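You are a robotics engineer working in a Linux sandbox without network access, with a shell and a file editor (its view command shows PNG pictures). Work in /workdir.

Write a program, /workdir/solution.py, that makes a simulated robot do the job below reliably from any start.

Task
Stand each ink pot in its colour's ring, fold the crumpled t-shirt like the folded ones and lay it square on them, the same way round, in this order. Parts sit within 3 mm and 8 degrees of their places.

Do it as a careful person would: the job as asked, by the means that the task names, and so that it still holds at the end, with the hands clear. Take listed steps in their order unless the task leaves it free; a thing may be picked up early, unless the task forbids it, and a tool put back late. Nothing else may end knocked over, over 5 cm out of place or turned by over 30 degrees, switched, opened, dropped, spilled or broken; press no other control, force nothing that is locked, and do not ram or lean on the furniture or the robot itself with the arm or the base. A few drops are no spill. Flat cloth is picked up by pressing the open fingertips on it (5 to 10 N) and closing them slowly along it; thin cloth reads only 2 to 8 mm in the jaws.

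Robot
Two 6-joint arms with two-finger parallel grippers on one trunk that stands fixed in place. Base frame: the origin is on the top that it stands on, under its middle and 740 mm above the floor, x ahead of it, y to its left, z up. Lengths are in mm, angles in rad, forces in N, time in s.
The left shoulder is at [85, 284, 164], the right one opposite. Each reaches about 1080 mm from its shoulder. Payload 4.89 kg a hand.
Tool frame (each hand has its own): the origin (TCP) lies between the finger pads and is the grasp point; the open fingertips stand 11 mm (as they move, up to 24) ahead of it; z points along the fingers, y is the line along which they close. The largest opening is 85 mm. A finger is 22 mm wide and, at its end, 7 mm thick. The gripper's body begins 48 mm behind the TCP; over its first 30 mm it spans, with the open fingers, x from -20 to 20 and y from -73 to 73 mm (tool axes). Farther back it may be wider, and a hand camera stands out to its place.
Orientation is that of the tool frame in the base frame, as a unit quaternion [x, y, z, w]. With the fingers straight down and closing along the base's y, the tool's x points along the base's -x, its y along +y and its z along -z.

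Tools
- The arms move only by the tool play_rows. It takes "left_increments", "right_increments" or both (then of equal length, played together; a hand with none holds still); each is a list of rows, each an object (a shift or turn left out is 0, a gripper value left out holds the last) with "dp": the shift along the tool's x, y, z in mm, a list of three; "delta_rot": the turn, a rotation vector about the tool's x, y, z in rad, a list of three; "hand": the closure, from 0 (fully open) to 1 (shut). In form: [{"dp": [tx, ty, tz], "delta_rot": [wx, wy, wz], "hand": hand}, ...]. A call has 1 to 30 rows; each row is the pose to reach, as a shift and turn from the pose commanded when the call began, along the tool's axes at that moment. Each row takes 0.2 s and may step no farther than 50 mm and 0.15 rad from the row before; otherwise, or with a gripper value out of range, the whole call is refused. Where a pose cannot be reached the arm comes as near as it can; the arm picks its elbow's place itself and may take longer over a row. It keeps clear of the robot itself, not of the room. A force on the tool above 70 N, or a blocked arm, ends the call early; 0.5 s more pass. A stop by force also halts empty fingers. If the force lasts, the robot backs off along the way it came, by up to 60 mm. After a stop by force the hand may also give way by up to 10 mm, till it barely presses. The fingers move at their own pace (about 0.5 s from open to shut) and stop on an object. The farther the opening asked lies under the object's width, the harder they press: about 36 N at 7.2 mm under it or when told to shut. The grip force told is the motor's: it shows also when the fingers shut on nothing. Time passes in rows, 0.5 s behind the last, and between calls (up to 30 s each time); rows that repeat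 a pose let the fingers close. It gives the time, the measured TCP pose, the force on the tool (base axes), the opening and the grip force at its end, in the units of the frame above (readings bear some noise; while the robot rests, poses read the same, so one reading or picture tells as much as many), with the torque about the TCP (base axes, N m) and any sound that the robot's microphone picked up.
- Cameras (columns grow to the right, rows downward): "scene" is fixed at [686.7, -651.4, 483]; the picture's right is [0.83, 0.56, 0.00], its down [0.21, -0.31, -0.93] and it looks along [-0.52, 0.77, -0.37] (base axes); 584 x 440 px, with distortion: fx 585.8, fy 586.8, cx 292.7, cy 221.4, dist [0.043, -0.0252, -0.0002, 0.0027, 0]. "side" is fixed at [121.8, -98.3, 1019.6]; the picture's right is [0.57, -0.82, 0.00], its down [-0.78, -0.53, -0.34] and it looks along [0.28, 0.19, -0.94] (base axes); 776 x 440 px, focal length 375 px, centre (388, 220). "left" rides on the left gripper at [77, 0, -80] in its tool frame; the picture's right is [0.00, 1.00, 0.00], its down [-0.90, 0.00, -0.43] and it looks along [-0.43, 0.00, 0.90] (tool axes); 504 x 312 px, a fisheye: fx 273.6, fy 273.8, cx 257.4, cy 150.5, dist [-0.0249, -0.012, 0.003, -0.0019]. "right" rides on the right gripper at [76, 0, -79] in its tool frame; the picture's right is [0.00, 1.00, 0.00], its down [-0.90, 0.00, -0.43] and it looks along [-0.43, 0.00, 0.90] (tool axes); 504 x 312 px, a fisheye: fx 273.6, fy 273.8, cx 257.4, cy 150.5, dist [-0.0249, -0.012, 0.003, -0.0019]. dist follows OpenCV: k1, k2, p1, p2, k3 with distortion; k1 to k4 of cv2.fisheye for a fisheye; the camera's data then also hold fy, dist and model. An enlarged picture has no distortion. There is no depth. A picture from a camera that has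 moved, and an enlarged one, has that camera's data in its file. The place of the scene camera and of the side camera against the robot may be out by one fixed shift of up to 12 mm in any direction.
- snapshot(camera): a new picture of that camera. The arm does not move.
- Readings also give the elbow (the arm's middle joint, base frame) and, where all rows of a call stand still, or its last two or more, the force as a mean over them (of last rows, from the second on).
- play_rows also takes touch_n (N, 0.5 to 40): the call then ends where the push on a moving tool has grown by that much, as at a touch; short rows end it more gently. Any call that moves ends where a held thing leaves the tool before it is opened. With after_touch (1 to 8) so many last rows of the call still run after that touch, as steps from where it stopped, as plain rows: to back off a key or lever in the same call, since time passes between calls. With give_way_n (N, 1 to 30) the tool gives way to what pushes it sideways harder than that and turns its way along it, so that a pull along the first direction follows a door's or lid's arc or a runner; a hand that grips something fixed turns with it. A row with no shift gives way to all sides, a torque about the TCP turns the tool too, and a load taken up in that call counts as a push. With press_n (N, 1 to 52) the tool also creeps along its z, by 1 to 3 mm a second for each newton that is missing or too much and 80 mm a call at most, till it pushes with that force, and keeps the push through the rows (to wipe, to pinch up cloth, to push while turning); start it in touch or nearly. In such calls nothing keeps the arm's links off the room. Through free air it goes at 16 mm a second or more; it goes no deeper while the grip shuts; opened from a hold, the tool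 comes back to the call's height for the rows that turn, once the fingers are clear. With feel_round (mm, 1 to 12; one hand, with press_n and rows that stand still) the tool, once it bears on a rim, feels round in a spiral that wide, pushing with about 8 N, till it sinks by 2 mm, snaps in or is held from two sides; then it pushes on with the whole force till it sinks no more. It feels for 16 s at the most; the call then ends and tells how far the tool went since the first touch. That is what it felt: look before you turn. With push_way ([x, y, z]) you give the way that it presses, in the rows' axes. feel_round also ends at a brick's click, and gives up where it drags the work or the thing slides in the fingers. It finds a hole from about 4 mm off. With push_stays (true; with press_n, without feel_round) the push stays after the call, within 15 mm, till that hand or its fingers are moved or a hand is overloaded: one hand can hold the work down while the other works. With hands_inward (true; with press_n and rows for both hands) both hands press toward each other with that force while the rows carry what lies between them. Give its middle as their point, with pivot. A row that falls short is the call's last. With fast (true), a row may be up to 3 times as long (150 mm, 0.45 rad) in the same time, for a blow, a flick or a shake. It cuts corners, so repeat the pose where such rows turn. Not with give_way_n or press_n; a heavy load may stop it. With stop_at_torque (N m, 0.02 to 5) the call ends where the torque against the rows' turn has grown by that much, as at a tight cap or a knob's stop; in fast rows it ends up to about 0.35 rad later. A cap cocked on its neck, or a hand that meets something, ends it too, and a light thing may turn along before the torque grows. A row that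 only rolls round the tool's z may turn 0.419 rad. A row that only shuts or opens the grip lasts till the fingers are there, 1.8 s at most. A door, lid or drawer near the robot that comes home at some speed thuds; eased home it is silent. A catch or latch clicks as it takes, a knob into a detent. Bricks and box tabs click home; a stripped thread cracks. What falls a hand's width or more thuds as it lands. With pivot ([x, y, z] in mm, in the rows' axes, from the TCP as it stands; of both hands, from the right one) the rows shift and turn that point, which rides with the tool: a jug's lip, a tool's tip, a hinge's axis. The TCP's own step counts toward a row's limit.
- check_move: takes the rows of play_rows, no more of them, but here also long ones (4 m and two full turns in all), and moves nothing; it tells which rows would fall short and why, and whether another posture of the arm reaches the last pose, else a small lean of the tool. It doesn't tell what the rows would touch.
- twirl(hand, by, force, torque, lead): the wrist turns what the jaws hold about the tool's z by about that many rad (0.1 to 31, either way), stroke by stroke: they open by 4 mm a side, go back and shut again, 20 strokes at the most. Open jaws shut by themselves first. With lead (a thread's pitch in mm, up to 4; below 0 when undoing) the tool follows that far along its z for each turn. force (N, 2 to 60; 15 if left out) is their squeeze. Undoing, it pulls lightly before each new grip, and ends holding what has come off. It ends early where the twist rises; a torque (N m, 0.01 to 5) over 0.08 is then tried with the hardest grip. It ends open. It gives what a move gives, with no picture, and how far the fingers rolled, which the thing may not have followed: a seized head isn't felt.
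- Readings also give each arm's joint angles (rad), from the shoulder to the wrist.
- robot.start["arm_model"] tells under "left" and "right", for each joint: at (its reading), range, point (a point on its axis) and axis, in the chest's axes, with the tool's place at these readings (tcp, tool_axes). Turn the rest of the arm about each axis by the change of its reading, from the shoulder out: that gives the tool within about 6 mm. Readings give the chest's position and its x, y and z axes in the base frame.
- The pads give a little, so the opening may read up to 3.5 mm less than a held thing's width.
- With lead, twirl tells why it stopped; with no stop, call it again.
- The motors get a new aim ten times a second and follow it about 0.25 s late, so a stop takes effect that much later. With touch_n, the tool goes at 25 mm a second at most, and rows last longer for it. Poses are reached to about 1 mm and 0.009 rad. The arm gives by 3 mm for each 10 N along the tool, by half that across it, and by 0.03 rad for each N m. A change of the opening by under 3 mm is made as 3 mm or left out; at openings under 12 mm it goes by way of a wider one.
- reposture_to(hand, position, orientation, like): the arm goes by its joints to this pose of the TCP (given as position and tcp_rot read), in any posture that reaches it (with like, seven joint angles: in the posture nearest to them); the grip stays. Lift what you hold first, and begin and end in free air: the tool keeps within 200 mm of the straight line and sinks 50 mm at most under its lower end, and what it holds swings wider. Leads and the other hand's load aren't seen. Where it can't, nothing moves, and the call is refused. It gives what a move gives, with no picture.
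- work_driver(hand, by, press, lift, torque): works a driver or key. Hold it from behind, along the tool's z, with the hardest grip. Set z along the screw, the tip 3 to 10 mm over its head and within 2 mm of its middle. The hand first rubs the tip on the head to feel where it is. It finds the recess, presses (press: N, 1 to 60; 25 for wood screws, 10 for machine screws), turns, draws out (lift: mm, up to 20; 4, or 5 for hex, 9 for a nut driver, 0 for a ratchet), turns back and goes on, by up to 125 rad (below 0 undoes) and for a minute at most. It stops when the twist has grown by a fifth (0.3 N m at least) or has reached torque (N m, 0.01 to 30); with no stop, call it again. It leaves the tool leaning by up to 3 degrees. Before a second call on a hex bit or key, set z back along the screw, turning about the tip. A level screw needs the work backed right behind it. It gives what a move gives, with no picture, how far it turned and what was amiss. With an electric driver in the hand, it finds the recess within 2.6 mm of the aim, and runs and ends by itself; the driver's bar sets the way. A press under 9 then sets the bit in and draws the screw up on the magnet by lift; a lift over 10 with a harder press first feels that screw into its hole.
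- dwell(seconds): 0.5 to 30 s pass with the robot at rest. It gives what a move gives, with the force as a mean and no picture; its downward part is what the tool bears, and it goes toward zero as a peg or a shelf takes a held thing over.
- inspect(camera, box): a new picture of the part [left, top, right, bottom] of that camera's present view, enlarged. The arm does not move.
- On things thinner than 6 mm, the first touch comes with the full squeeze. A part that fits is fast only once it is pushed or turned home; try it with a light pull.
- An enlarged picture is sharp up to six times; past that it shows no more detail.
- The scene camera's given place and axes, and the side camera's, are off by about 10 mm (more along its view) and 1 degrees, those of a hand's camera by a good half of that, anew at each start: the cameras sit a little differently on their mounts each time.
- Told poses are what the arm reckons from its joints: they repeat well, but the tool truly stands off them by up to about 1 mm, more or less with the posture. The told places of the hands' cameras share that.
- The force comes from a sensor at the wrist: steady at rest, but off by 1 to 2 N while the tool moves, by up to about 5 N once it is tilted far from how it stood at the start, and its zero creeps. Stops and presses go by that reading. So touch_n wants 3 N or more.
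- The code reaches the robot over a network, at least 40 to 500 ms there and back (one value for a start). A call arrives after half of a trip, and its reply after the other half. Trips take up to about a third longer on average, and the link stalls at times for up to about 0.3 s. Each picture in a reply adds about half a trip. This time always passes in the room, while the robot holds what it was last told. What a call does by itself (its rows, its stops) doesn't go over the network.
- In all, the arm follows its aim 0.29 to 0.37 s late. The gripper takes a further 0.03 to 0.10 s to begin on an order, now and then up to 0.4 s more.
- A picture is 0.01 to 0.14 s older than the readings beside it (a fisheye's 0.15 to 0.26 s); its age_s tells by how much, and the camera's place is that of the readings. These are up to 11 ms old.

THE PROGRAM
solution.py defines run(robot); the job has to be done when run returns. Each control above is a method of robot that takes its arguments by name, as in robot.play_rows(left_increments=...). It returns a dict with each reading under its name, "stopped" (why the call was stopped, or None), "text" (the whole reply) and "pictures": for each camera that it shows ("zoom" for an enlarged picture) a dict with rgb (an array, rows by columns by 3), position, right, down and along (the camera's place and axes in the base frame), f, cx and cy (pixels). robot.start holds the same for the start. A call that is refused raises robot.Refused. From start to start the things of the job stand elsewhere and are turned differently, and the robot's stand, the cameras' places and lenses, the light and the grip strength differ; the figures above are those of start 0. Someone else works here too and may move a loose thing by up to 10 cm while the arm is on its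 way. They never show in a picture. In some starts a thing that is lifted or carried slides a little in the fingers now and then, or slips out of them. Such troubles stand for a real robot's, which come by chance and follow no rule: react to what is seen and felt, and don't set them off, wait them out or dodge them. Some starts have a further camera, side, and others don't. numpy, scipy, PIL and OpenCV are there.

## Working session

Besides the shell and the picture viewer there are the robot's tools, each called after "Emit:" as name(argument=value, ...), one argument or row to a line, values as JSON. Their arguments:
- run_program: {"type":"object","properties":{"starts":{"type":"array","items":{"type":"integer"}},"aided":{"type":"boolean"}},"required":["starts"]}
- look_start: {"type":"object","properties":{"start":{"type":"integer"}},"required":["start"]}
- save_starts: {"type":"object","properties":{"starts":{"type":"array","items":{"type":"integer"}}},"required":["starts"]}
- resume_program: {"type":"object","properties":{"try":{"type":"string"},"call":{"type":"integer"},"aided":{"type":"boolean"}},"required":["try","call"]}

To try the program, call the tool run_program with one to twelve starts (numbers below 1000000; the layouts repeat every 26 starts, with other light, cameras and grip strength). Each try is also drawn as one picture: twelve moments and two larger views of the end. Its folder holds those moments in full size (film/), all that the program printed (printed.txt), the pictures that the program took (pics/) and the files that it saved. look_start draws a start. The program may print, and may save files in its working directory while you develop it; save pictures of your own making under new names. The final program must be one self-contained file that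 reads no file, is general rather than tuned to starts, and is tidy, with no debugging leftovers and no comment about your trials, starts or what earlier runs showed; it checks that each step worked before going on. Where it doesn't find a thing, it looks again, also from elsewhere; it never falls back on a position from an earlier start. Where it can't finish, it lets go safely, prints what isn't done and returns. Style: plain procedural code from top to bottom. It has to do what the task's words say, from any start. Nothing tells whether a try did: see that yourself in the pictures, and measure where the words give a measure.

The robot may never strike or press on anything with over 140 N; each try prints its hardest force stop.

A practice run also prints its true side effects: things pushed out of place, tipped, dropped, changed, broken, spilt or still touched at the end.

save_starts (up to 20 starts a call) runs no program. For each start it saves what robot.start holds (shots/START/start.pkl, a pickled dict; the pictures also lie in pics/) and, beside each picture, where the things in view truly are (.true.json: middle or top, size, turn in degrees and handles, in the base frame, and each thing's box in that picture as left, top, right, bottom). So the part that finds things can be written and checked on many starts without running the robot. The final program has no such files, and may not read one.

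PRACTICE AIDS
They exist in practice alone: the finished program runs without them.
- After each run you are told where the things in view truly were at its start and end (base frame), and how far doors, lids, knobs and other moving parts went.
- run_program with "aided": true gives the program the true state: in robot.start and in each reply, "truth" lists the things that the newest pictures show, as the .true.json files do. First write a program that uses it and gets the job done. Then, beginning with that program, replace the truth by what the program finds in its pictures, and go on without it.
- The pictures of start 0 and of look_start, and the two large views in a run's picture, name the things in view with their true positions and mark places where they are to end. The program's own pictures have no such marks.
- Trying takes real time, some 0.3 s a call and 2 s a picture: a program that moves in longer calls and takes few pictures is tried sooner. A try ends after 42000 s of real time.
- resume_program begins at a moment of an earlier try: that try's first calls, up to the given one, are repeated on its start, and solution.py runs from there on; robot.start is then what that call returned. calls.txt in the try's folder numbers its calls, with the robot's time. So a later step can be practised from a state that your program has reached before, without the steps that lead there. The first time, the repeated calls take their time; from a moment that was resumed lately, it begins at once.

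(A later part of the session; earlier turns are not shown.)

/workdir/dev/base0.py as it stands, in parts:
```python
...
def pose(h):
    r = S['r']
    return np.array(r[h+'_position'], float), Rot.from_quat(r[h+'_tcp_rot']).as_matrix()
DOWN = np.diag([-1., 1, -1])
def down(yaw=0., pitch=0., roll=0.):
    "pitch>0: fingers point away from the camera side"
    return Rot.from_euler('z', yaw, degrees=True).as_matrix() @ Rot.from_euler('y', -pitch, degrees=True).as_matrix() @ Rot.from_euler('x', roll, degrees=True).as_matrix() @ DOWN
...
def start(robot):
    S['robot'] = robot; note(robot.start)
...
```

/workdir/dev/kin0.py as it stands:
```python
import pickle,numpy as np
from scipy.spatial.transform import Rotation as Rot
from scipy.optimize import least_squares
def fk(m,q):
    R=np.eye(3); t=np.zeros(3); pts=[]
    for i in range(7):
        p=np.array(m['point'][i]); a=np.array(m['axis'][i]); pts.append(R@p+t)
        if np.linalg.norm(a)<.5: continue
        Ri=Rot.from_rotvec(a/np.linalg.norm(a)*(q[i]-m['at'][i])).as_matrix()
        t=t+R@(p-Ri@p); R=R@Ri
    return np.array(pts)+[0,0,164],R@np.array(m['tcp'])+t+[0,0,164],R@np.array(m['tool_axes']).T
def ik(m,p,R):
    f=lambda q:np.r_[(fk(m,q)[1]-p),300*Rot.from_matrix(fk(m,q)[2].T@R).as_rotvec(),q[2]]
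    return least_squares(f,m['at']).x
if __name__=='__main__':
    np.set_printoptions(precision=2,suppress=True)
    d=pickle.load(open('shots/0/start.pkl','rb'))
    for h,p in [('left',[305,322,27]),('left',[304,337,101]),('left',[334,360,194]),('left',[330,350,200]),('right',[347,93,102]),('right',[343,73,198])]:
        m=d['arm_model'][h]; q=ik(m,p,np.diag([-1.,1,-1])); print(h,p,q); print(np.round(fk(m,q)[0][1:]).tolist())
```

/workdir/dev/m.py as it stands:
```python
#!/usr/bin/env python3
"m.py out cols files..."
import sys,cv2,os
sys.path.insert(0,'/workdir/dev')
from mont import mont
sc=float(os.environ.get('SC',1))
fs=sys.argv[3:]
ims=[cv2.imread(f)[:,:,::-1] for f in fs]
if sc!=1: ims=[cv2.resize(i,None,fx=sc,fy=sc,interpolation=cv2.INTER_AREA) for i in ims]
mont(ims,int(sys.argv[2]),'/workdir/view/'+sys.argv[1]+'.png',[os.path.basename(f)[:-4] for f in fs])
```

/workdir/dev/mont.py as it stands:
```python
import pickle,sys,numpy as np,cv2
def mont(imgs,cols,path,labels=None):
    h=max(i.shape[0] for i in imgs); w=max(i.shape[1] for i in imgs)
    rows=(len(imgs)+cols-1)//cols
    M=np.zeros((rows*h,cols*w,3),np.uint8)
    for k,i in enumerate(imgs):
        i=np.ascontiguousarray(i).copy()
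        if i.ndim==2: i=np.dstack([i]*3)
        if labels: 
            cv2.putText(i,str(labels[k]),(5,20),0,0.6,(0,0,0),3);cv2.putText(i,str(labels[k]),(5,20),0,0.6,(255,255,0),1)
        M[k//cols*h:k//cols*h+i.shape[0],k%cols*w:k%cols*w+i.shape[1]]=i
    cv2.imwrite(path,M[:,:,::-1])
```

Emit:
run_program(
  starts=[3,9,12,2],
  aided=true,
)

```text
start 3: the program ran to its end; ended at 8 s after 6 calls; force stops 0; side effects: none; picture: runs/005_start3/film.png
truly, at the start (base frame, mm): red ink pot middle [134.0, -288.0, 25.0], turned 131.0 degrees; orange ink pot middle [215.0, -76.0, 25.0], turned -28.0 degrees; green ink pot middle [212.0, -233.0, 25.0], turned 115.0 degrees; teal ink pot middle [407.0, -151.0, 25.0], turned -24.0 degrees; black ink pot middle [262.0, -157.0, 25.0], turned 43.0 degrees; crumpled cream t-shirt middle [311.0, 59.0, 21.0], its own corners (two of the hem, then the upper outer ends) [[350.0, 45.0, 3.0], [366.0, 63.0, 2.0], [316.0, 155.0, 1.0], [401.0, -44.0, 2.0]], the middle of its top edge [303.0, 10.0, 1.0], 29% lying open; ink pot rack middle [327.0, -325.0, 10.0], turned 90.0 degrees
truly, at the end (base frame, mm): red ink pot middle [134.0, -288.0, 25.0], turned 131.0 degrees; orange ink pot middle [215.0, -76.0, 25.0], turned -28.0 degrees; green ink pot middle [212.0, -233.0, 25.0], turned 115.0 degrees; teal ink pot middle [407.0, -151.0, 25.0], turned -24.0 degrees; black ink pot middle [262.0, -157.0, 25.0], turned 43.0 degrees; crumpled cream t-shirt middle [311.0, 59.0, 21.0], its own corners (two of the hem, then the upper outer ends) [[350.0, 45.0, 3.0], [366.0, 63.0, 2.0], [316.0, 155.0, 1.0], [401.0, -44.0, 2.0]], the middle of its top edge [303.0, 10.0, 1.0], 29% lying open
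T0 1798625728.0561426
[{'name': 'red ink pot', 'centre': [134.0, -288.0, 25.0], 'size': [32.0, 32.0, 49.0], 'yaw': 131.0, 'tilt': 0, 'foot_top_z': [0.0, 49.0]}, {'name': 'orange ink pot', 'centre': [215.0, -76.0, 25.0], 'size': [32.0, 32.0, 49.0], 'yaw': -28.0, 'tilt': 0, 'foot_top_z': [0.0, 49.0]}, {'name': 'green ink pot', 'centre': [212.0, -233.0, 25.0], 'size': [32.0, 32.0, 49.0], 'yaw': 115.0, 'tilt': 0, 'foot_top_z': [0.0, 49.0]}, {'name': 'teal ink pot', 'centre': [407.0, -151.0, 25.0], 'size': [32.0, 32.0, 49.0], 'yaw': -24.0, 'tilt': 0, 'foot_top_z': [0.0, 49.0]}, {'name': 'black ink pot', 'centre': [262.0, -157.0, 25.0], 'size': [32.0, 32.0, 49.0], 'yaw': 43.0, 'tilt': 0, 'foot_top_z': [0.0, 49.0]}, {'name': 'crumpled cream t-shirt', 'centre': [311.0, 59.0, 21.0], 'corners': [[442.0, 133.0, 6.0], [320.0, 184.0, 3.0], [198.0, 7.0, 19.0], [393.0, -73.0, 3.0]], 'top_z': 67.0, 'own_corners': [[350.0, 45.0, 3.0], [366.0, 63.0, 2.0], [316.0, 155.0, 1.0], [401.0, -44.0, 2.0]], 'lies_open': 0.29, 'neck': [303.0, 10.0, 1.0]}]
T1 1798625761.2573981

start 9: the program ran to its end; ended at 6 s after 6 calls; force stops 0; side effects: none; picture: runs/005_start9/film.png
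truly, at the start (base frame, mm): red ink pot middle [373.0, 37.0, 25.0], turned 105.0 degrees; orange ink pot middle [162.0, 128.0, 25.0], turned -120.0 degrees; green ink pot middle [309.0, -90.0, 25.0], turned -115.0 degrees; teal ink pot middle [435.0, -20.0, 25.0], turned -130.0 degrees; black ink pot middle [291.0, -23.0, 25.0], turned -70.0 degrees; crumpled cream t-shirt middle [471.0, 140.0, 21.0], its own corners (two of the hem, then the upper outer ends) [[492.0, 104.0, 2.0], [515.0, 108.0, 2.0], [537.0, 210.0, 1.0], [474.0, 4.0, 1.0]], the middle of its top edge [434.0, 108.0, 1.0], 28% lying open; folded cream t-shirt middle [761.0, 461.0, 31.0], turned 46.0 degrees; folded cream t-shirt middle [751.0, 466.0, 10.0], turned 44.0 degrees; ink pot rack middle [214.0, -107.0, 10.0], turned 45.0 degrees
truly, at the end (base frame, mm): red ink pot middle [373.0, 37.0, 25.0], turned 105.0 degrees; orange ink pot middle [162.0, 128.0, 25.0], turned -120.0 degrees; green ink pot middle [309.0, -90.0, 25.0], turned -115.0 degrees; teal ink pot middle [435.0, -20.0, 25.0], turned -130.0 degrees; black ink pot middle [291.0, -23.0, 25.0], turned -70.0 degrees; crumpled cream t-shirt middle [471.0, 140.0, 21.0], its own corners (two of the hem, then the upper outer ends) [[492.0, 104.0, 2.0], [515.0, 108.0, 2.0], [537.0, 210.0, 1.0], [474.0, 4.0, 1.0]], the middle of its top edge [434.0, 108.0, 1.0], 28% lying open
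T0 1798625725.1462665
[{'name': 'red ink pot', 'centre': [373.0, 37.0, 25.0], 'size': [32.0, 32.0, 49.0], 'yaw': 105.0, 'tilt': 0, 'foot_top_z': [0.0, 49.0]}, {'name': 'orange ink pot', 'centre': [162.0, 128.0, 25.0], 'size': [32.0, 32.0, 49.0], 'yaw': -120.0, 'tilt': 0, 'foot_top_z': [0.0, 49.0]}, {'name': 'green ink pot', 'centre': [309.0, -90.0, 25.0], 'size': [32.0, 32.0, 49.0], 'yaw': -115.0, 'tilt': 0, 'foot_top_z': [0.0, 49.0]}, {'name': 'teal ink pot', 'centre': [435.0, -20.0, 25.0], 'size': [32.0, 32.0, 49.0], 'yaw': -130.0, 'tilt': 0, 'foot_top_z': [0.0, 49.0]}, {'name': 'black ink pot', 'centre': [291.0, -23.0, 25.0], 'size': [32.0, 32.0, 49.0], 'yaw': -70.0, 'tilt': 0, 'foot_top_z': [0.0, 49.0]}, {'name': 'crumpled cream t-shirt', 'centre': [471.0, 140.0, 21.0], 'corners': [[619.0, 112.0, 6.0], [559.0, 230.0, 3.0], [351.0, 174.0, 19.0], [450.0, -12.0, 5.0]], 'top_z': 67.0, 'own_corners': [[492.0, 104.0, 2.0], [515.0, 108.0, 2.0], [537.0, 210.0, 1.0], [474.0, 4.0, 1.0]], 'lies_open': 0.28, 'neck': [434.0, 108.0, 1.0]}]
T1 1798625747.9640784

start 12: the program ran to its end; ended at 7 s after 6 calls; force stops 0; side effects: none; picture: runs/005_start12/film.png
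truly, at the start (base frame, mm): red ink pot middle [417.0, 394.0, 25.0], turned 148.0 degrees; orange ink pot middle [626.0, 574.0, 25.0], turned 37.0 degrees; green ink pot middle [646.0, 372.0, 25.0], turned -124.0 degrees; teal ink pot middle [667.0, 283.0, 25.0], turned -82.0 degrees; black ink pot middle [796.0, 324.0, 25.0], turned 96.0 degrees; crumpled cream t-shirt middle [820.0, 580.0, 21.0], its own corners (two of the hem, then the upper outer ends) [[836.0, 541.0, 2.0], [860.0, 542.0, 2.0], [896.0, 640.0, 1.0], [802.0, 444.0, 2.0]], the middle of its top edge [779.0, 554.0, 1.0], 28% lying open; ink pot rack middle [567.0, 246.0, 10.0], turned 45.0 degrees
truly, at the end (base frame, mm): red ink pot middle [417.0, 394.0, 25.0], turned 148.0 degrees; orange ink pot middle [626.0, 574.0, 25.0], turned 37.0 degrees; green ink pot middle [646.0, 372.0, 25.0], turned -124.0 degrees; teal ink pot middle [667.0, 283.0, 25.0], turned -82.0 degrees; black ink pot middle [796.0, 324.0, 25.0], turned 96.0 degrees; crumpled cream t-shirt middle [820.0, 580.0, 21.0], its own corners (two of the hem, then the upper outer ends) [[836.0, 541.0, 2.0], [860.0, 542.0, 2.0], [896.0, 640.0, 1.0], [802.0, 444.0, 2.0]], the middle of its top edge [779.0, 554.0, 1.0], 28% lying open
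T0 1798625728.1336849
[{'name': 'red ink pot', 'centre': [417.0, 394.0, 25.0], 'size': [32.0, 32.0, 49.0], 'yaw': 148.0, 'tilt': 0, 'foot_top_z': [0.0, 49.0]}, {'name': 'orange ink pot', 'centre': [626.0, 574.0, 25.0], 'size': [32.0, 32.0, 49.0], 'yaw': 37.0, 'tilt': 0, 'foot_top_z': [0.0, 49.0]}, {'name': 'green ink pot', 'centre': [646.0, 372.0, 25.0], 'size': [32.0, 32.0, 49.0], 'yaw': -124.0, 'tilt': 0, 'foot_top_z': [0.0, 49.0]}, {'name': 'teal ink pot', 'centre': [667.0, 283.0, 25.0], 'size': [32.0, 32.0, 49.0], 'yaw': -82.0, 'tilt': 0, 'foot_top_z': [0.0, 49.0]}, {'name': 'black ink pot', 'centre': [796.0, 324.0, 25.0], 'size': [32.0, 32.0, 49.0], 'yaw': 96.0, 'tilt': 0, 'foot_top_z': [0.0, 49.0]}, {'name': 'crumpled cream t-shirt', 'centre': [820.0, 580.0, 21.0], 'corners': [[963.0, 531.0, 6.0], [920.0, 656.0, 3.0], [707.0, 631.0, 19.0], [776.0, 432.0, 3.0]], 'top_z': 67.0, 'own_corners': [[836.0, 541.0, 2.0], [860.0, 542.0, 2.0], [896.0, 640.0, 1.0], [802.0, 444.0, 2.0]], 'lies_open': 0.28, 'neck': [779.0, 554.0, 1.0]}]
T1 1798625755.61014

start 2: the program ran to its end; ended at 5 s after 6 calls; force stops 0; side effects: none; picture: runs/005_start2/film.png
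truly, at the start (base frame, mm): red ink pot middle [513.0, 487.0, 25.0], turned -143.0 degrees; orange ink pot middle [636.0, 421.0, 25.0], turned -142.0 degrees; green ink pot middle [739.0, 296.0, 25.0], turned -90.0 degrees; teal ink pot middle [631.0, 298.0, 25.0], turned 145.0 degrees; black ink pot middle [663.0, 354.0, 25.0], turned -59.0 degrees; crumpled cream t-shirt middle [760.0, 542.0, 21.0], its own corners (two of the hem, then the upper outer ends) [[762.0, 501.0, 2.0], [786.0, 494.0, 2.0], [850.0, 576.0, 1.0], [701.0, 419.0, 2.0]], the middle of its top edge [712.0, 530.0, 1.0], 28% lying open; ink pot rack middle [532.0, 211.0, 10.0], turned 45.0 degrees
truly, at the end (base frame, mm): red ink pot middle [513.0, 487.0, 25.0], turned -143.0 degrees; orange ink pot middle [636.0, 421.0, 25.0], turned -142.0 degrees; green ink pot middle [739.0, 296.0, 25.0], turned -90.0 degrees; teal ink pot middle [631.0, 298.0, 25.0], turned 145.0 degrees; black ink pot middle [663.0, 354.0, 25.0], turned -59.0 degrees; crumpled cream t-shirt middle [760.0, 542.0, 21.0], its own corners (two of the hem, then the upper outer ends) [[762.0, 501.0, 2.0], [786.0, 494.0, 2.0], [850.0, 576.0, 1.0], [701.0, 419.0, 2.0]], the middle of its top edge [712.0, 530.0, 1.0], 28% lying open
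T0 1798625728.0748658
[{'name': 'red ink pot', 'centre': [513.0, 487.0, 25.0], 'size': [32.0, 32.0, 49.0], 'yaw': -143.0, 'tilt': 0, 'foot_top_z': [0.0, 49.0]}, {'name': 'orange ink pot', 'centre': [636.0, 421.0, 25.0], 'size': [32.0, 32.0, 49.0], 'yaw': -142.0, 'tilt': 0, 'foot_top_z': [0.0, 49.0]}, {'name': 'green ink pot', 'centre': [739.0, 296.0, 25.0], 'size': [32.0, 32.0, 49.0], 'yaw': -90.0, 'tilt': 0, 'foot_top_z': [0.0, 49.0]}, {'name': 'teal ink pot', 'centre': [631.0, 298.0, 25.0], 'size': [32.0, 32.0, 49.0], 'yaw': 145.0, 'tilt': 0, 'foot_top_z': [0.0, 49.0]}, {'name': 'black ink pot', 'centre': [663.0, 354.0, 25.0], 'size': [32.0, 32.0, 49.0], 'yaw': -59.0, 'tilt': 0, 'foot_top_z': [0.0, 49.0]}, {'name': 'crumpled cream t-shirt', 'centre': [760.0, 542.0, 21.0], 'corners': [[880.0, 452.0, 5.0], [878.0, 584.0, 3.0], [667.0, 625.0, 19.0], [672.0, 415.0, 3.0]], 'top_z': 67.0, 'own_corners': [[762.0, 501.0, 2.0], [786.0, 494.0, 2.0], [850.0, 576.0, 1.0], [701.0, 419.0, 2.0]], 'lies_open': 0.28, 'neck': [712.0, 530.0, 1.0]}]
T1 1798625754.1197765
```

```bash
cd /workdir; for d in $(ls -d runs/* | tail -4); do echo $d; grep ^T $d/printed.txt; done; SC=0.8 dev/m.py a 4 $(for d in $(ls -d runs/* | tail -4); do ls $d/pics/*.png | grep -v /000; done)
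```

```text
runs/005_start12
T0 1798625728.1336849
T1 1798625755.61014
runs/005_start2
T0 1798625728.0748658
T1 1798625754.1197765
runs/005_start3
T0 1798625728.0561426
T1 1798625761.2573981
runs/005_start9
T0 1798625725.1462665
T1 1798625747.9640784
```

View /workdir/view/a.png

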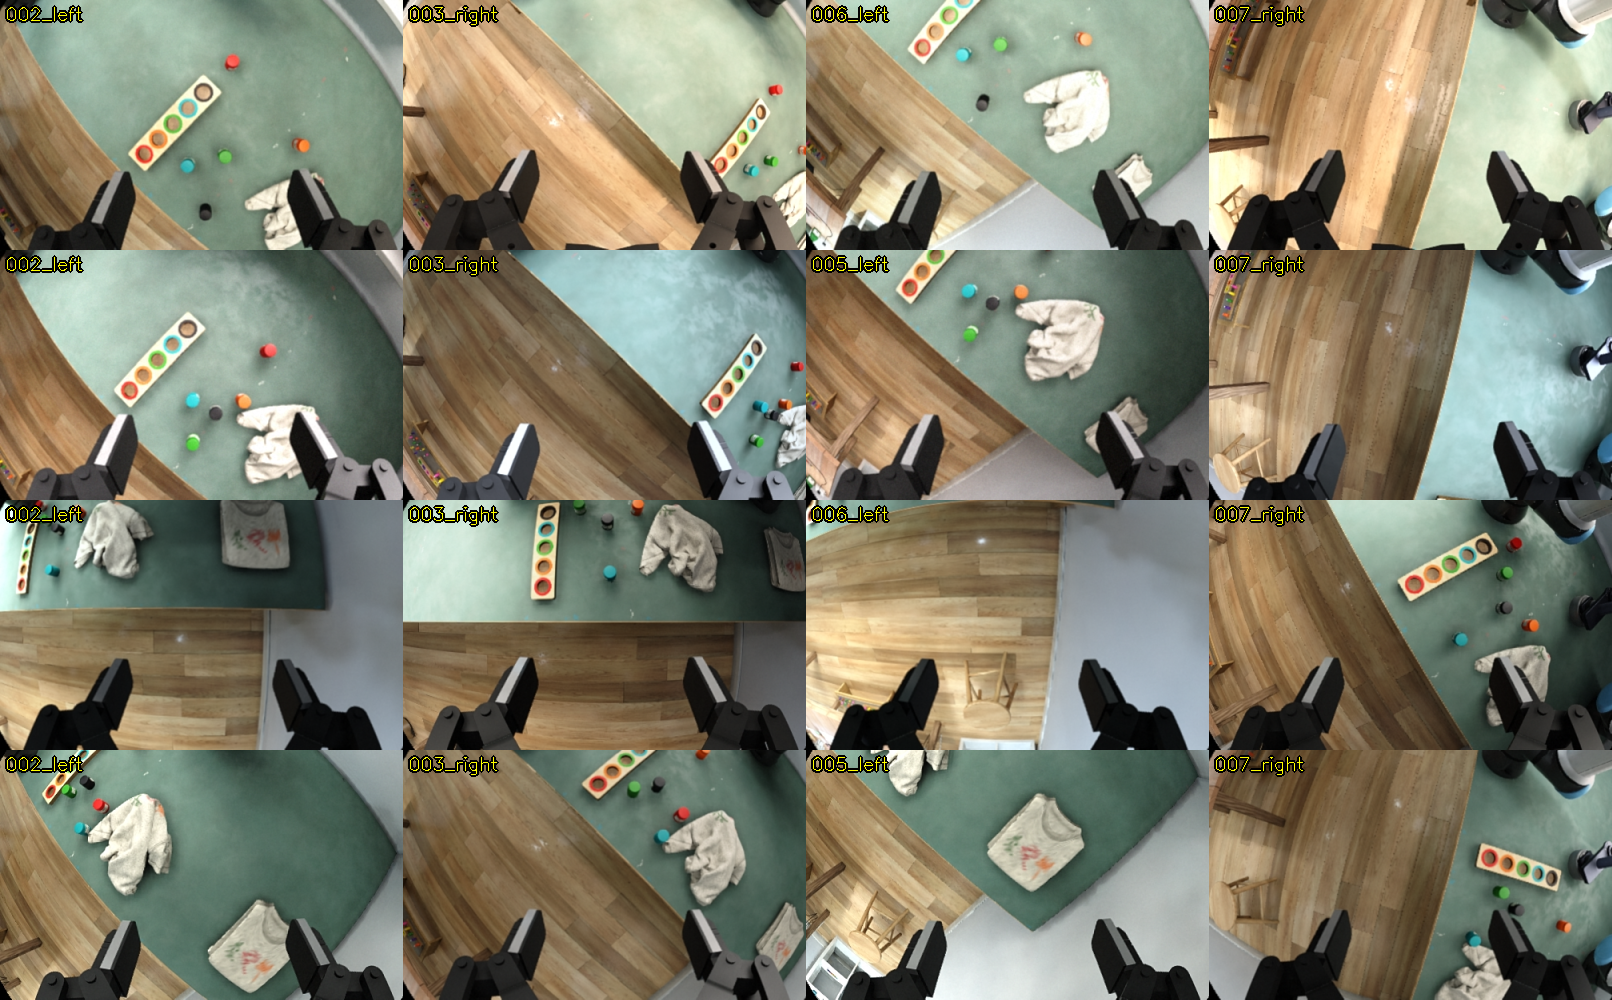

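```bash
cd /workdir; cat > dev/cam0.py <<'E'
import numpy as np, cv2, json, pickle, glob
def project(pic, pts):
    d = np.asarray(pts, float) - pic['position']
    x, y, z = d @ pic['right'], d @ pic['down'], d @ pic['along']
    k = pic.get('dist')
    if pic.get('model') == 'fisheye':
        r = np.hypot(x, y) + 1e-9
        t = np.minimum(np.arctan2(r, z), 1.35)
        s = t*(1 + k[0]*t**2 + k[1]*t**4 + k[2]*t**6 + k[3]*t**8)/r
        x, y = x*s, y*s
    else:
        z = np.maximum(z, 1.)
        x, y = x/z, y/z
        if k is not None:
            q = np.minimum(x*x + y*y, 1.)
            s = 1 + k[0]*q + k[1]*q*q + k[4]*q**3
            x, y = x*s + 2*k[2]*x*y + k[3]*(q + 2*x*x), y*s + k[2]*(q + 2*y*y) + 2*k[3]*x*y
    return np.stack([pic['cx'] + pic['f']*x, pic['cy'] + pic.get('fy', pic['f'])*y], -1)
def rays(pic, px):
    px = np.asarray(px, float)
    x, y = (px[..., 0]-pic['cx'])/pic['f'], (px[..., 1]-pic['cy'])/pic.get('fy', pic['f'])
    z = np.ones_like(x); k = pic.get('dist')
    if pic.get('model') == 'fisheye':
        r = np.hypot(x, y) + 1e-9; t = r
        for _ in range(8): t = r/(1 + k[0]*t**2 + k[1]*t**4 + k[2]*t**6 + k[3]*t**8)
        x, y, z = x*np.sin(t)/r, y*np.sin(t)/r, np.cos(t)
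    elif k is not None:
        x0, y0 = x, y
        for _ in range(6):
            q = x*x + y*y; s = 1 + k[0]*q + k[1]*q*q + k[4]*q**3
            x, y = (x0 - 2*k[2]*x*y - k[3]*(q + 2*x*x))/s, (y0 - k[2]*(q + 2*y*y) - 2*k[3]*x*y)/s
    d = x[..., None]*pic['right'] + y[..., None]*pic['down'] + z[..., None]*pic['along']
    return d/np.linalg.norm(d, axis=-1, keepdims=True)
def on_plane(pic, px, z):
    d = rays(pic, px)
    return pic['position'] + d*((z-pic['position'][2])/np.minimum(d[..., 2:], -1e-3))
def load(png):
    p = json.load(open(png[:-4]+'.json'))
    for k in ('position', 'right', 'down', 'along', 'dist'):
        if k in p: p[k] = np.array(p[k])
    p['rgb'] = cv2.imread(png)[:, :, ::-1].copy()
    return p
RACK = {0:(377,-175,0),1:(285,-36,45),2:(532,211,45),3:(327,-325,0),5:(327,-225,0),9:(214,-107,45),11:(532,211,45),12:(567,246,45),14:(567,246,45),15:(532,211,45),16:(567,246,45),21:(532,211,45),22:(277,-175,0),23:(377,-275,0),24:(327,-225,0),25:(377,-225,0)}
def t2b(s, p):
    x, y, a = RACK.get(s % 26, RACK[0]); a = -np.radians(a)
    R = np.array([[np.cos(a), -np.sin(a), 0], [np.sin(a), np.cos(a), 0], [0, 0, 1]])
    return (np.asarray(p, float)-[377, -175, 0]) @ R.T + [x, y, 0]
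def ortho(pic, s, x0, x1, y0, y1, res, z=0., grid=100):
    X, Y = np.meshgrid(np.arange(x0, x1, res), np.arange(y0, y1, res), indexing='ij')
    uv = project(pic, t2b(s, np.dstack([X, Y, X*0+z]))).astype(np.float32)
    im = cv2.remap(pic['rgb'], uv[..., 0], uv[..., 1], cv2.INTER_LINEAR)
    if grid:
        for x in range(int(np.ceil(x0/grid))*grid, x1, grid):
            r = int((x-x0)/res); im[r, ::4] = (255, 0, 255); cv2.putText(im, str(x), (2, r), 0, .35, (255, 255, 0))
        for y in range(int(np.ceil(y0/grid))*grid, y1, grid):
            c = int((y-y0)/res); im[::4, c] = (255, 0, 255); cv2.putText(im, str(y), (c, im.shape[0]-4), 0, .35, (255, 255, 0))
    return im
E
python3 - <<'E'
import sys; sys.path.insert(0,'/workdir/dev')
from cam0 import *; from mont import mont
ims=[ortho(load(f'/workdir/shots/{s}/pics/000_side.png'),s,-400,700,-1100,950,2.5) for s in (25,12)]
ims+=[ortho(load(f),s,-400,700,-1100,950,2.5) for f,s in (('/workdir/runs/005_start9/pics/002_left.png',9),('/workdir/runs/005_start12/pics/002_left.png',12))]
mont(ims,2,'/workdir/view/a.png')
# sill and pole from the scene camera of start 0 and 3: intersect with vertical planes
def onx(pic,px,x,s):
    d=rays(pic,np.array(px,float)); o=t2b(s,[0,0,0]); return np.round(pic['position']+d*(x+o[0]-pic['position'][0])/d[0]-o)
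p=load('/workdir/shots/0/pics/000_scene.png')
for px in [(128,103),(130,120),(40,113),(42,137)]: print('sill',px,[onx(p,px,x,0) for x in (-250,-220,-200,-180)])
p3=load('/workdir/shots/3/pics/000_scene.png')
for px in [(505,112),(506,125)]: print('sill3',px,[onx(p3,px,x,3) for x in (-250,-220,-200,-180)])
def ony(pic,px,y):
    d=rays(pic,np.array(px,float)); return np.round(pic['position']+d*(y-pic['position'][1])/d[1])
for px in [(168,265),(140,265),(197,265),(205,217),(118,205),(165,210),(120,0),(140,100)]: print('pole',px,ony(p,px,0))
E
```

```text
sill (128, 103) [array([-250.,  147.,  260.]), array([-220.,  122.,  267.]), array([-200.,  105.,  272.]), array([-180.,   88.,  277.])]
sill (130, 120) [array([-250.,  148.,  226.]), array([-220.,  122.,  234.]), array([-200.,  105.,  240.]), array([-180.,   88.,  245.])]
sill (40, 113) [array([-250.,  -49.,  273.]), array([-220.,  -68.,  280.]), array([-200.,  -81.,  284.]), array([-180.,  -94.,  289.])]
sill (42, 137) [array([-250.,  -52.,  231.]), array([-220.,  -72.,  239.]), array([-200.,  -84.,  245.]), array([-180.,  -97.,  250.])]
sill3 (505, 112) [array([-250.,  142.,  233.]), array([-220.,  157.,  241.]), array([-200.,  167.,  246.]), array([-180.,  177.,  251.])]
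sill3 (506, 125) [array([-250.,  147.,  211.]), array([-220.,  162.,  219.]), array([-200.,  172.,  225.]), array([-180.,  182.,  230.])]
pole (168, 265) [-17.   0.  23.]
pole (140, 265) [-91.   0.   2.]
pole (197, 265) [53.  0. 42.]
pole (205, 217) [ 78.   0. 135.]
pole (118, 205) [-133.    0.  112.]
pole (165, 210) [-13.   0. 128.]
pole (120, 0) [-70.   0. 458.]
pole (140, 100) [-48.   0. 309.]
```

View /workdir/view/a.png

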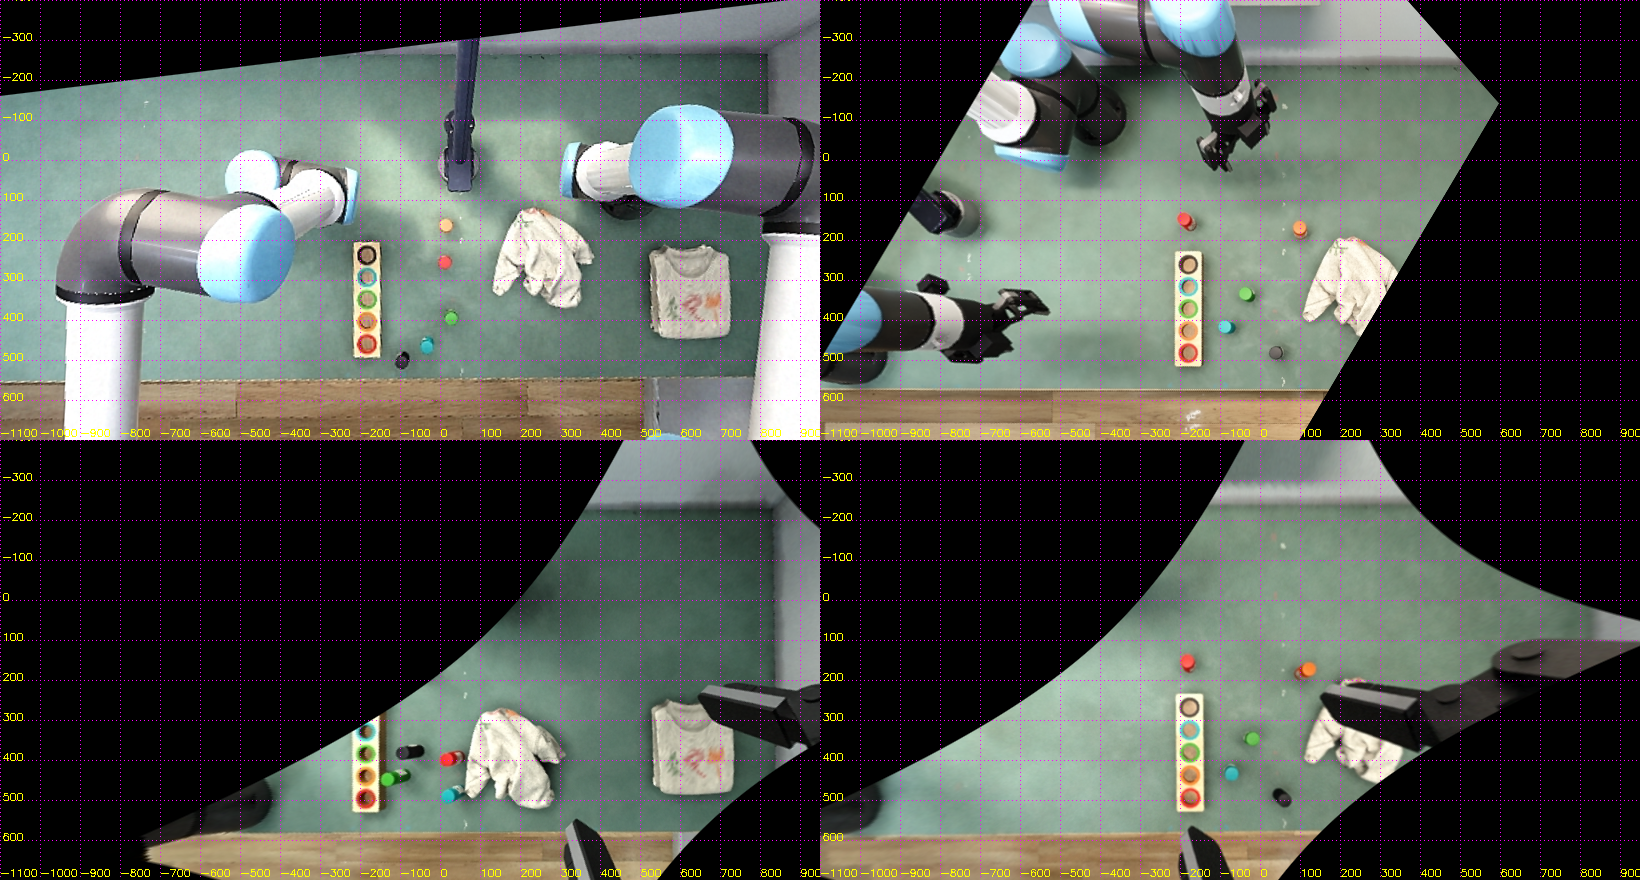

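```bash
cd /workdir; cat > dev/kin.py <<'E'
ARM_BASE = {'left': np.array([60., 420, 164]), 'right': np.array([60., -420, 164])}
UPPER, FORE, SIDE, WRIST, TOOL = 425., 392., 133.5, 100., 242.
def arm_shape(hand, p, R):
    """Vectorised: p (...,3), R (...,3,3) -> dict of joint points, and a slack that is positive inside the joints' ranges."""
    base = ARM_BASE[hand]; s = -1. if hand == 'left' else 1.
    a = R[..., 2]
    w = p - TOOL*a
    d = w - base
    r = np.maximum(np.hypot(d[..., 0], d[..., 1]), SIDE+1)
    th = np.arctan2(d[..., 1], d[..., 0]) - s*np.arcsin(SIDE/r)
    u = np.stack([np.cos(th), np.sin(th), 0*th], -1)
    n = s*np.stack([-np.sin(th), np.cos(th), 0*th], -1)
    e = s*np.cross(a, n)
    twist = np.linalg.norm(e, axis=-1)
    e = e/np.maximum(twist, 1e-6)[..., None]
    w1 = w - SIDE*n - WRIST*e
    h, v = ((w1-base)*u).sum(-1), (w1-base)[..., 2]
    L = np.hypot(h, v)
    lift = np.arctan2(v, h) + np.arccos(np.clip((UPPER**2 + L**2 - FORE**2)/(2*UPPER*L), -1, 1))
    elbow = base + UPPER*(np.cos(lift)[..., None]*u + np.sin(lift)[..., None]*np.array([0, 0, 1.]))
    roll = np.arctan2((R[..., 1]*e).sum(-1), -(R[..., 0]*e).sum(-1))
    return dict(base=base + 0*w, shoulder=base+138*n, elbow_in=elbow+138*n, elbow=elbow, w1=w1, w2=w1+SIDE*n, w=w, th=th, L=L, roll=roll, twist=twist, lift=lift)
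E
python3 - <<'E'
import sys; sys.path.insert(0,'/workdir/dev')
import numpy as np,pickle
exec(open('/workdir/dev/base0.py').read()); exec(open('/workdir/dev/kin.py').read())
from kin0 import fk,ik
np.set_printoptions(precision=2,suppress=True)
d=pickle.load(open('/workdir/shots/0/start.pkl','rb'))
for h,p,R in [('left',[500,200,100],down(30,20,10)),('right',[500,-100,300],down(-50,-25,-15))]:
    m=d['arm_model'][h]; q=ik(m,p,R); print(q); print(np.round(fk(m,q)[0][1:]).tolist()); print({k:np.round(v,2).tolist() for k,v in arm_shape(h,np.array(p,float),R).items()})
print('elbow radial position (from base axis) for r, z, tilt')
for tilt in (0,-20,-40):
  print('tilt',tilt)
  for z in (30,100,200,300,400,500,600):
    print(z,[ (lambda A:(int(425*np.cos(A['lift'])),int(A['L'])))(arm_shape('left',np.array([60.+r,420,z]),down(0,tilt))) for r in (200,250,300,350,400,450,500)])
E
```

```text
[0.37 0.2  0.   2.12 2.39 1.95 0.91]
[[10.0, 292.0, 164.0], [10.0, 292.0, 164.0], [135.0, 383.0, 581.0], [404.0, 277.0, 316.0], [358.0, 159.0, 316.0], [471.0, 155.0, 231.0]]
{'base': [60.0, 420.0, 164.0], 'shoulder': [9.45, 291.59, 164.0], 'elbow_in': [87.02, 261.06, 580.75], 'elbow': [137.56, 389.47, 580.75], 'w1': [406.56, 283.59, 315.99], 'w2': [357.66, 159.36, 315.99], 'w': [450.42, 122.85, 323.95], 'th': -0.37, 'L': 402.26, 'roll': -0.91, 'twist': 0.93, 'lift': 1.37}
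[0.26 0.3  0.   1.32 1.18 1.31 1.01]
[[25.0, -287.0, 164.0], [25.0, -287.0, 164.0], [178.0, -382.0, 571.0], [556.0, -281.0, 554.0], [524.0, -159.0, 554.0], [566.0, -121.0, 424.0]]
{'base': [60.0, -420.0, 164.0], 'shoulder': [24.58, -286.62, 164.0], 'elbow_in': [144.18, -254.86, 570.59], 'elbow': [179.6, -388.24, 570.59], 'w1': [558.13, -287.71, 554.07], 'w2': [523.87, -158.68, 554.07], 'w': [611.48, -135.42, 511.85], 'th': 0.26, 'L': 646.37, 'roll': 1.02, 'twist': 0.97, 'lift': 1.28}
elbow radial position (from base axis) for r, z, tilt
tilt 0
30 [(-282, 118), (-154, 155), (-69, 200), (-7, 248), (43, 297), (87, 346), (126, 396)]
100 [(-333, 184), (-240, 209), (-158, 245), (-88, 285), (-28, 329), (24, 374), (72, 421)]
200 [(-342, 282), (-278, 299), (-212, 325), (-149, 356), (-90, 392), (-34, 431), (18, 472)]
300 [(-327, 381), (-276, 394), (-223, 413), (-168, 439), (-113, 468), (-59, 501), (-7, 537)]
400 [(-300, 480), (-255, 490), (-208, 506), (-159, 527), (-109, 552), (-58, 580), (-6, 611)]
500 [(-259, 580), (-217, 588), (-174, 602), (-128, 619), (-80, 640), (-30, 665), (21, 692)]
600 [(-199, 679), (-158, 687), (-116, 698), (-70, 713), (-21, 732), (31, 753), (91, 778)]
tilt -20
30 [(-114, 197), (-45, 244), (10, 292), (58, 341), (101, 390), (141, 440), (178, 489)]
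100 [(-191, 247), (-119, 286), (-56, 328), (-1, 372), (49, 418), (95, 465), (138, 512)]
200 [(-233, 331), (-170, 362), (-110, 396), (-54, 433), (0, 473), (50, 515), (98, 558)]
300 [(-235, 423), (-181, 447), (-127, 475), (-74, 507), (-21, 541), (30, 578), (81, 617)]
400 [(-216, 517), (-167, 537), (-118, 561), (-67, 588), (-15, 618), (36, 651), (89, 685)]
500 [(-178, 613), (-132, 630), (-84, 651), (-34, 675), (17, 701), (72, 730), (131, 761)]
600 [(-115, 710), (-68, 726), (-19, 744), (35, 764), (98, 788), (190, 814), (238, 842)]
tilt -40
30 [(13, 274), (60, 325), (103, 375), (142, 425), (178, 475), (213, 525), (247, 576)]
100 [(-61, 310), (-4, 355), (46, 402), (92, 449), (136, 497), (177, 545), (216, 594)]
200 [(-121, 377), (-62, 416), (-8, 456), (43, 498), (92, 542), (139, 586), (184, 632)]
300 [(-140, 457), (-86, 489), (-32, 524), (19, 561), (71, 600), (121, 641), (172, 683)]
400 [(-133, 543), (-81, 571), (-29, 601), (22, 634), (75, 669), (129, 705), (186, 744)]
500 [(-102, 634), (-52, 658), (0, 684), (53, 713), (110, 744), (174, 778), (264, 812)]
600 [(-42, 727), (9, 748), (68, 771), (137, 797), (237, 825), (254, 855), (270, 887)]
```

```bash
cd /workdir; python3 - <<'E'
import sys; sys.path.insert(0,'/workdir/dev')
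from cam0 import *; from mont import mont
ims=[]
for s,h in ((0,'right'),(1,'right'),(20,'right'),(4,'right')):
    p=load(f'/workdir/shots/{s}/pics/000_scene.png'); d=pickle.load(open(f'/workdir/shots/{s}/start.pkl','rb'))
    t=np.array(d[h+'_position']); 
    from scipy.spatial.transform import Rotation as Rot
    R=Rot.from_quat(d[h+'_tcp_rot']).as_matrix(); print(s,np.round(R[:,0],2),np.round(R.T@(p['position']-t)))
    c=project(p,t+[0,0,70]); x0,y0=int(max(0,min(c[0]-130,584-260))),int(max(0,c[1]-130))
    im=cv2.resize(((p['rgb'][y0:y0+260,x0:x0+260]/255.)**.55*255).astype(np.uint8),None,fx=1.7,fy=1.7)
    for a in range(-100,101,50):
        for z in (24,0,-50,-100,-150):
            for q,col in (([a,0,z],(255,0,0)),([0,a,z],(0,255,0))):
                u=(project(p,t+R@np.array(q,float))-[x0,y0])*1.7; cv2.circle(im,(int(u[0]),int(u[1])),2,col,-1)
    ims.append(im)
mont(ims,4,'/workdir/view/a.png')
E
```

```text
0 [-1.  0.  0.] [-154. -475. -161.]
1 [-1. -0. -0.] [ 574. -537.  -54.]
20 [-1.  0.  0.] [-214. -428.    1.]
4 [-1.  0.  0.] [ -97. -511. -136.]
```

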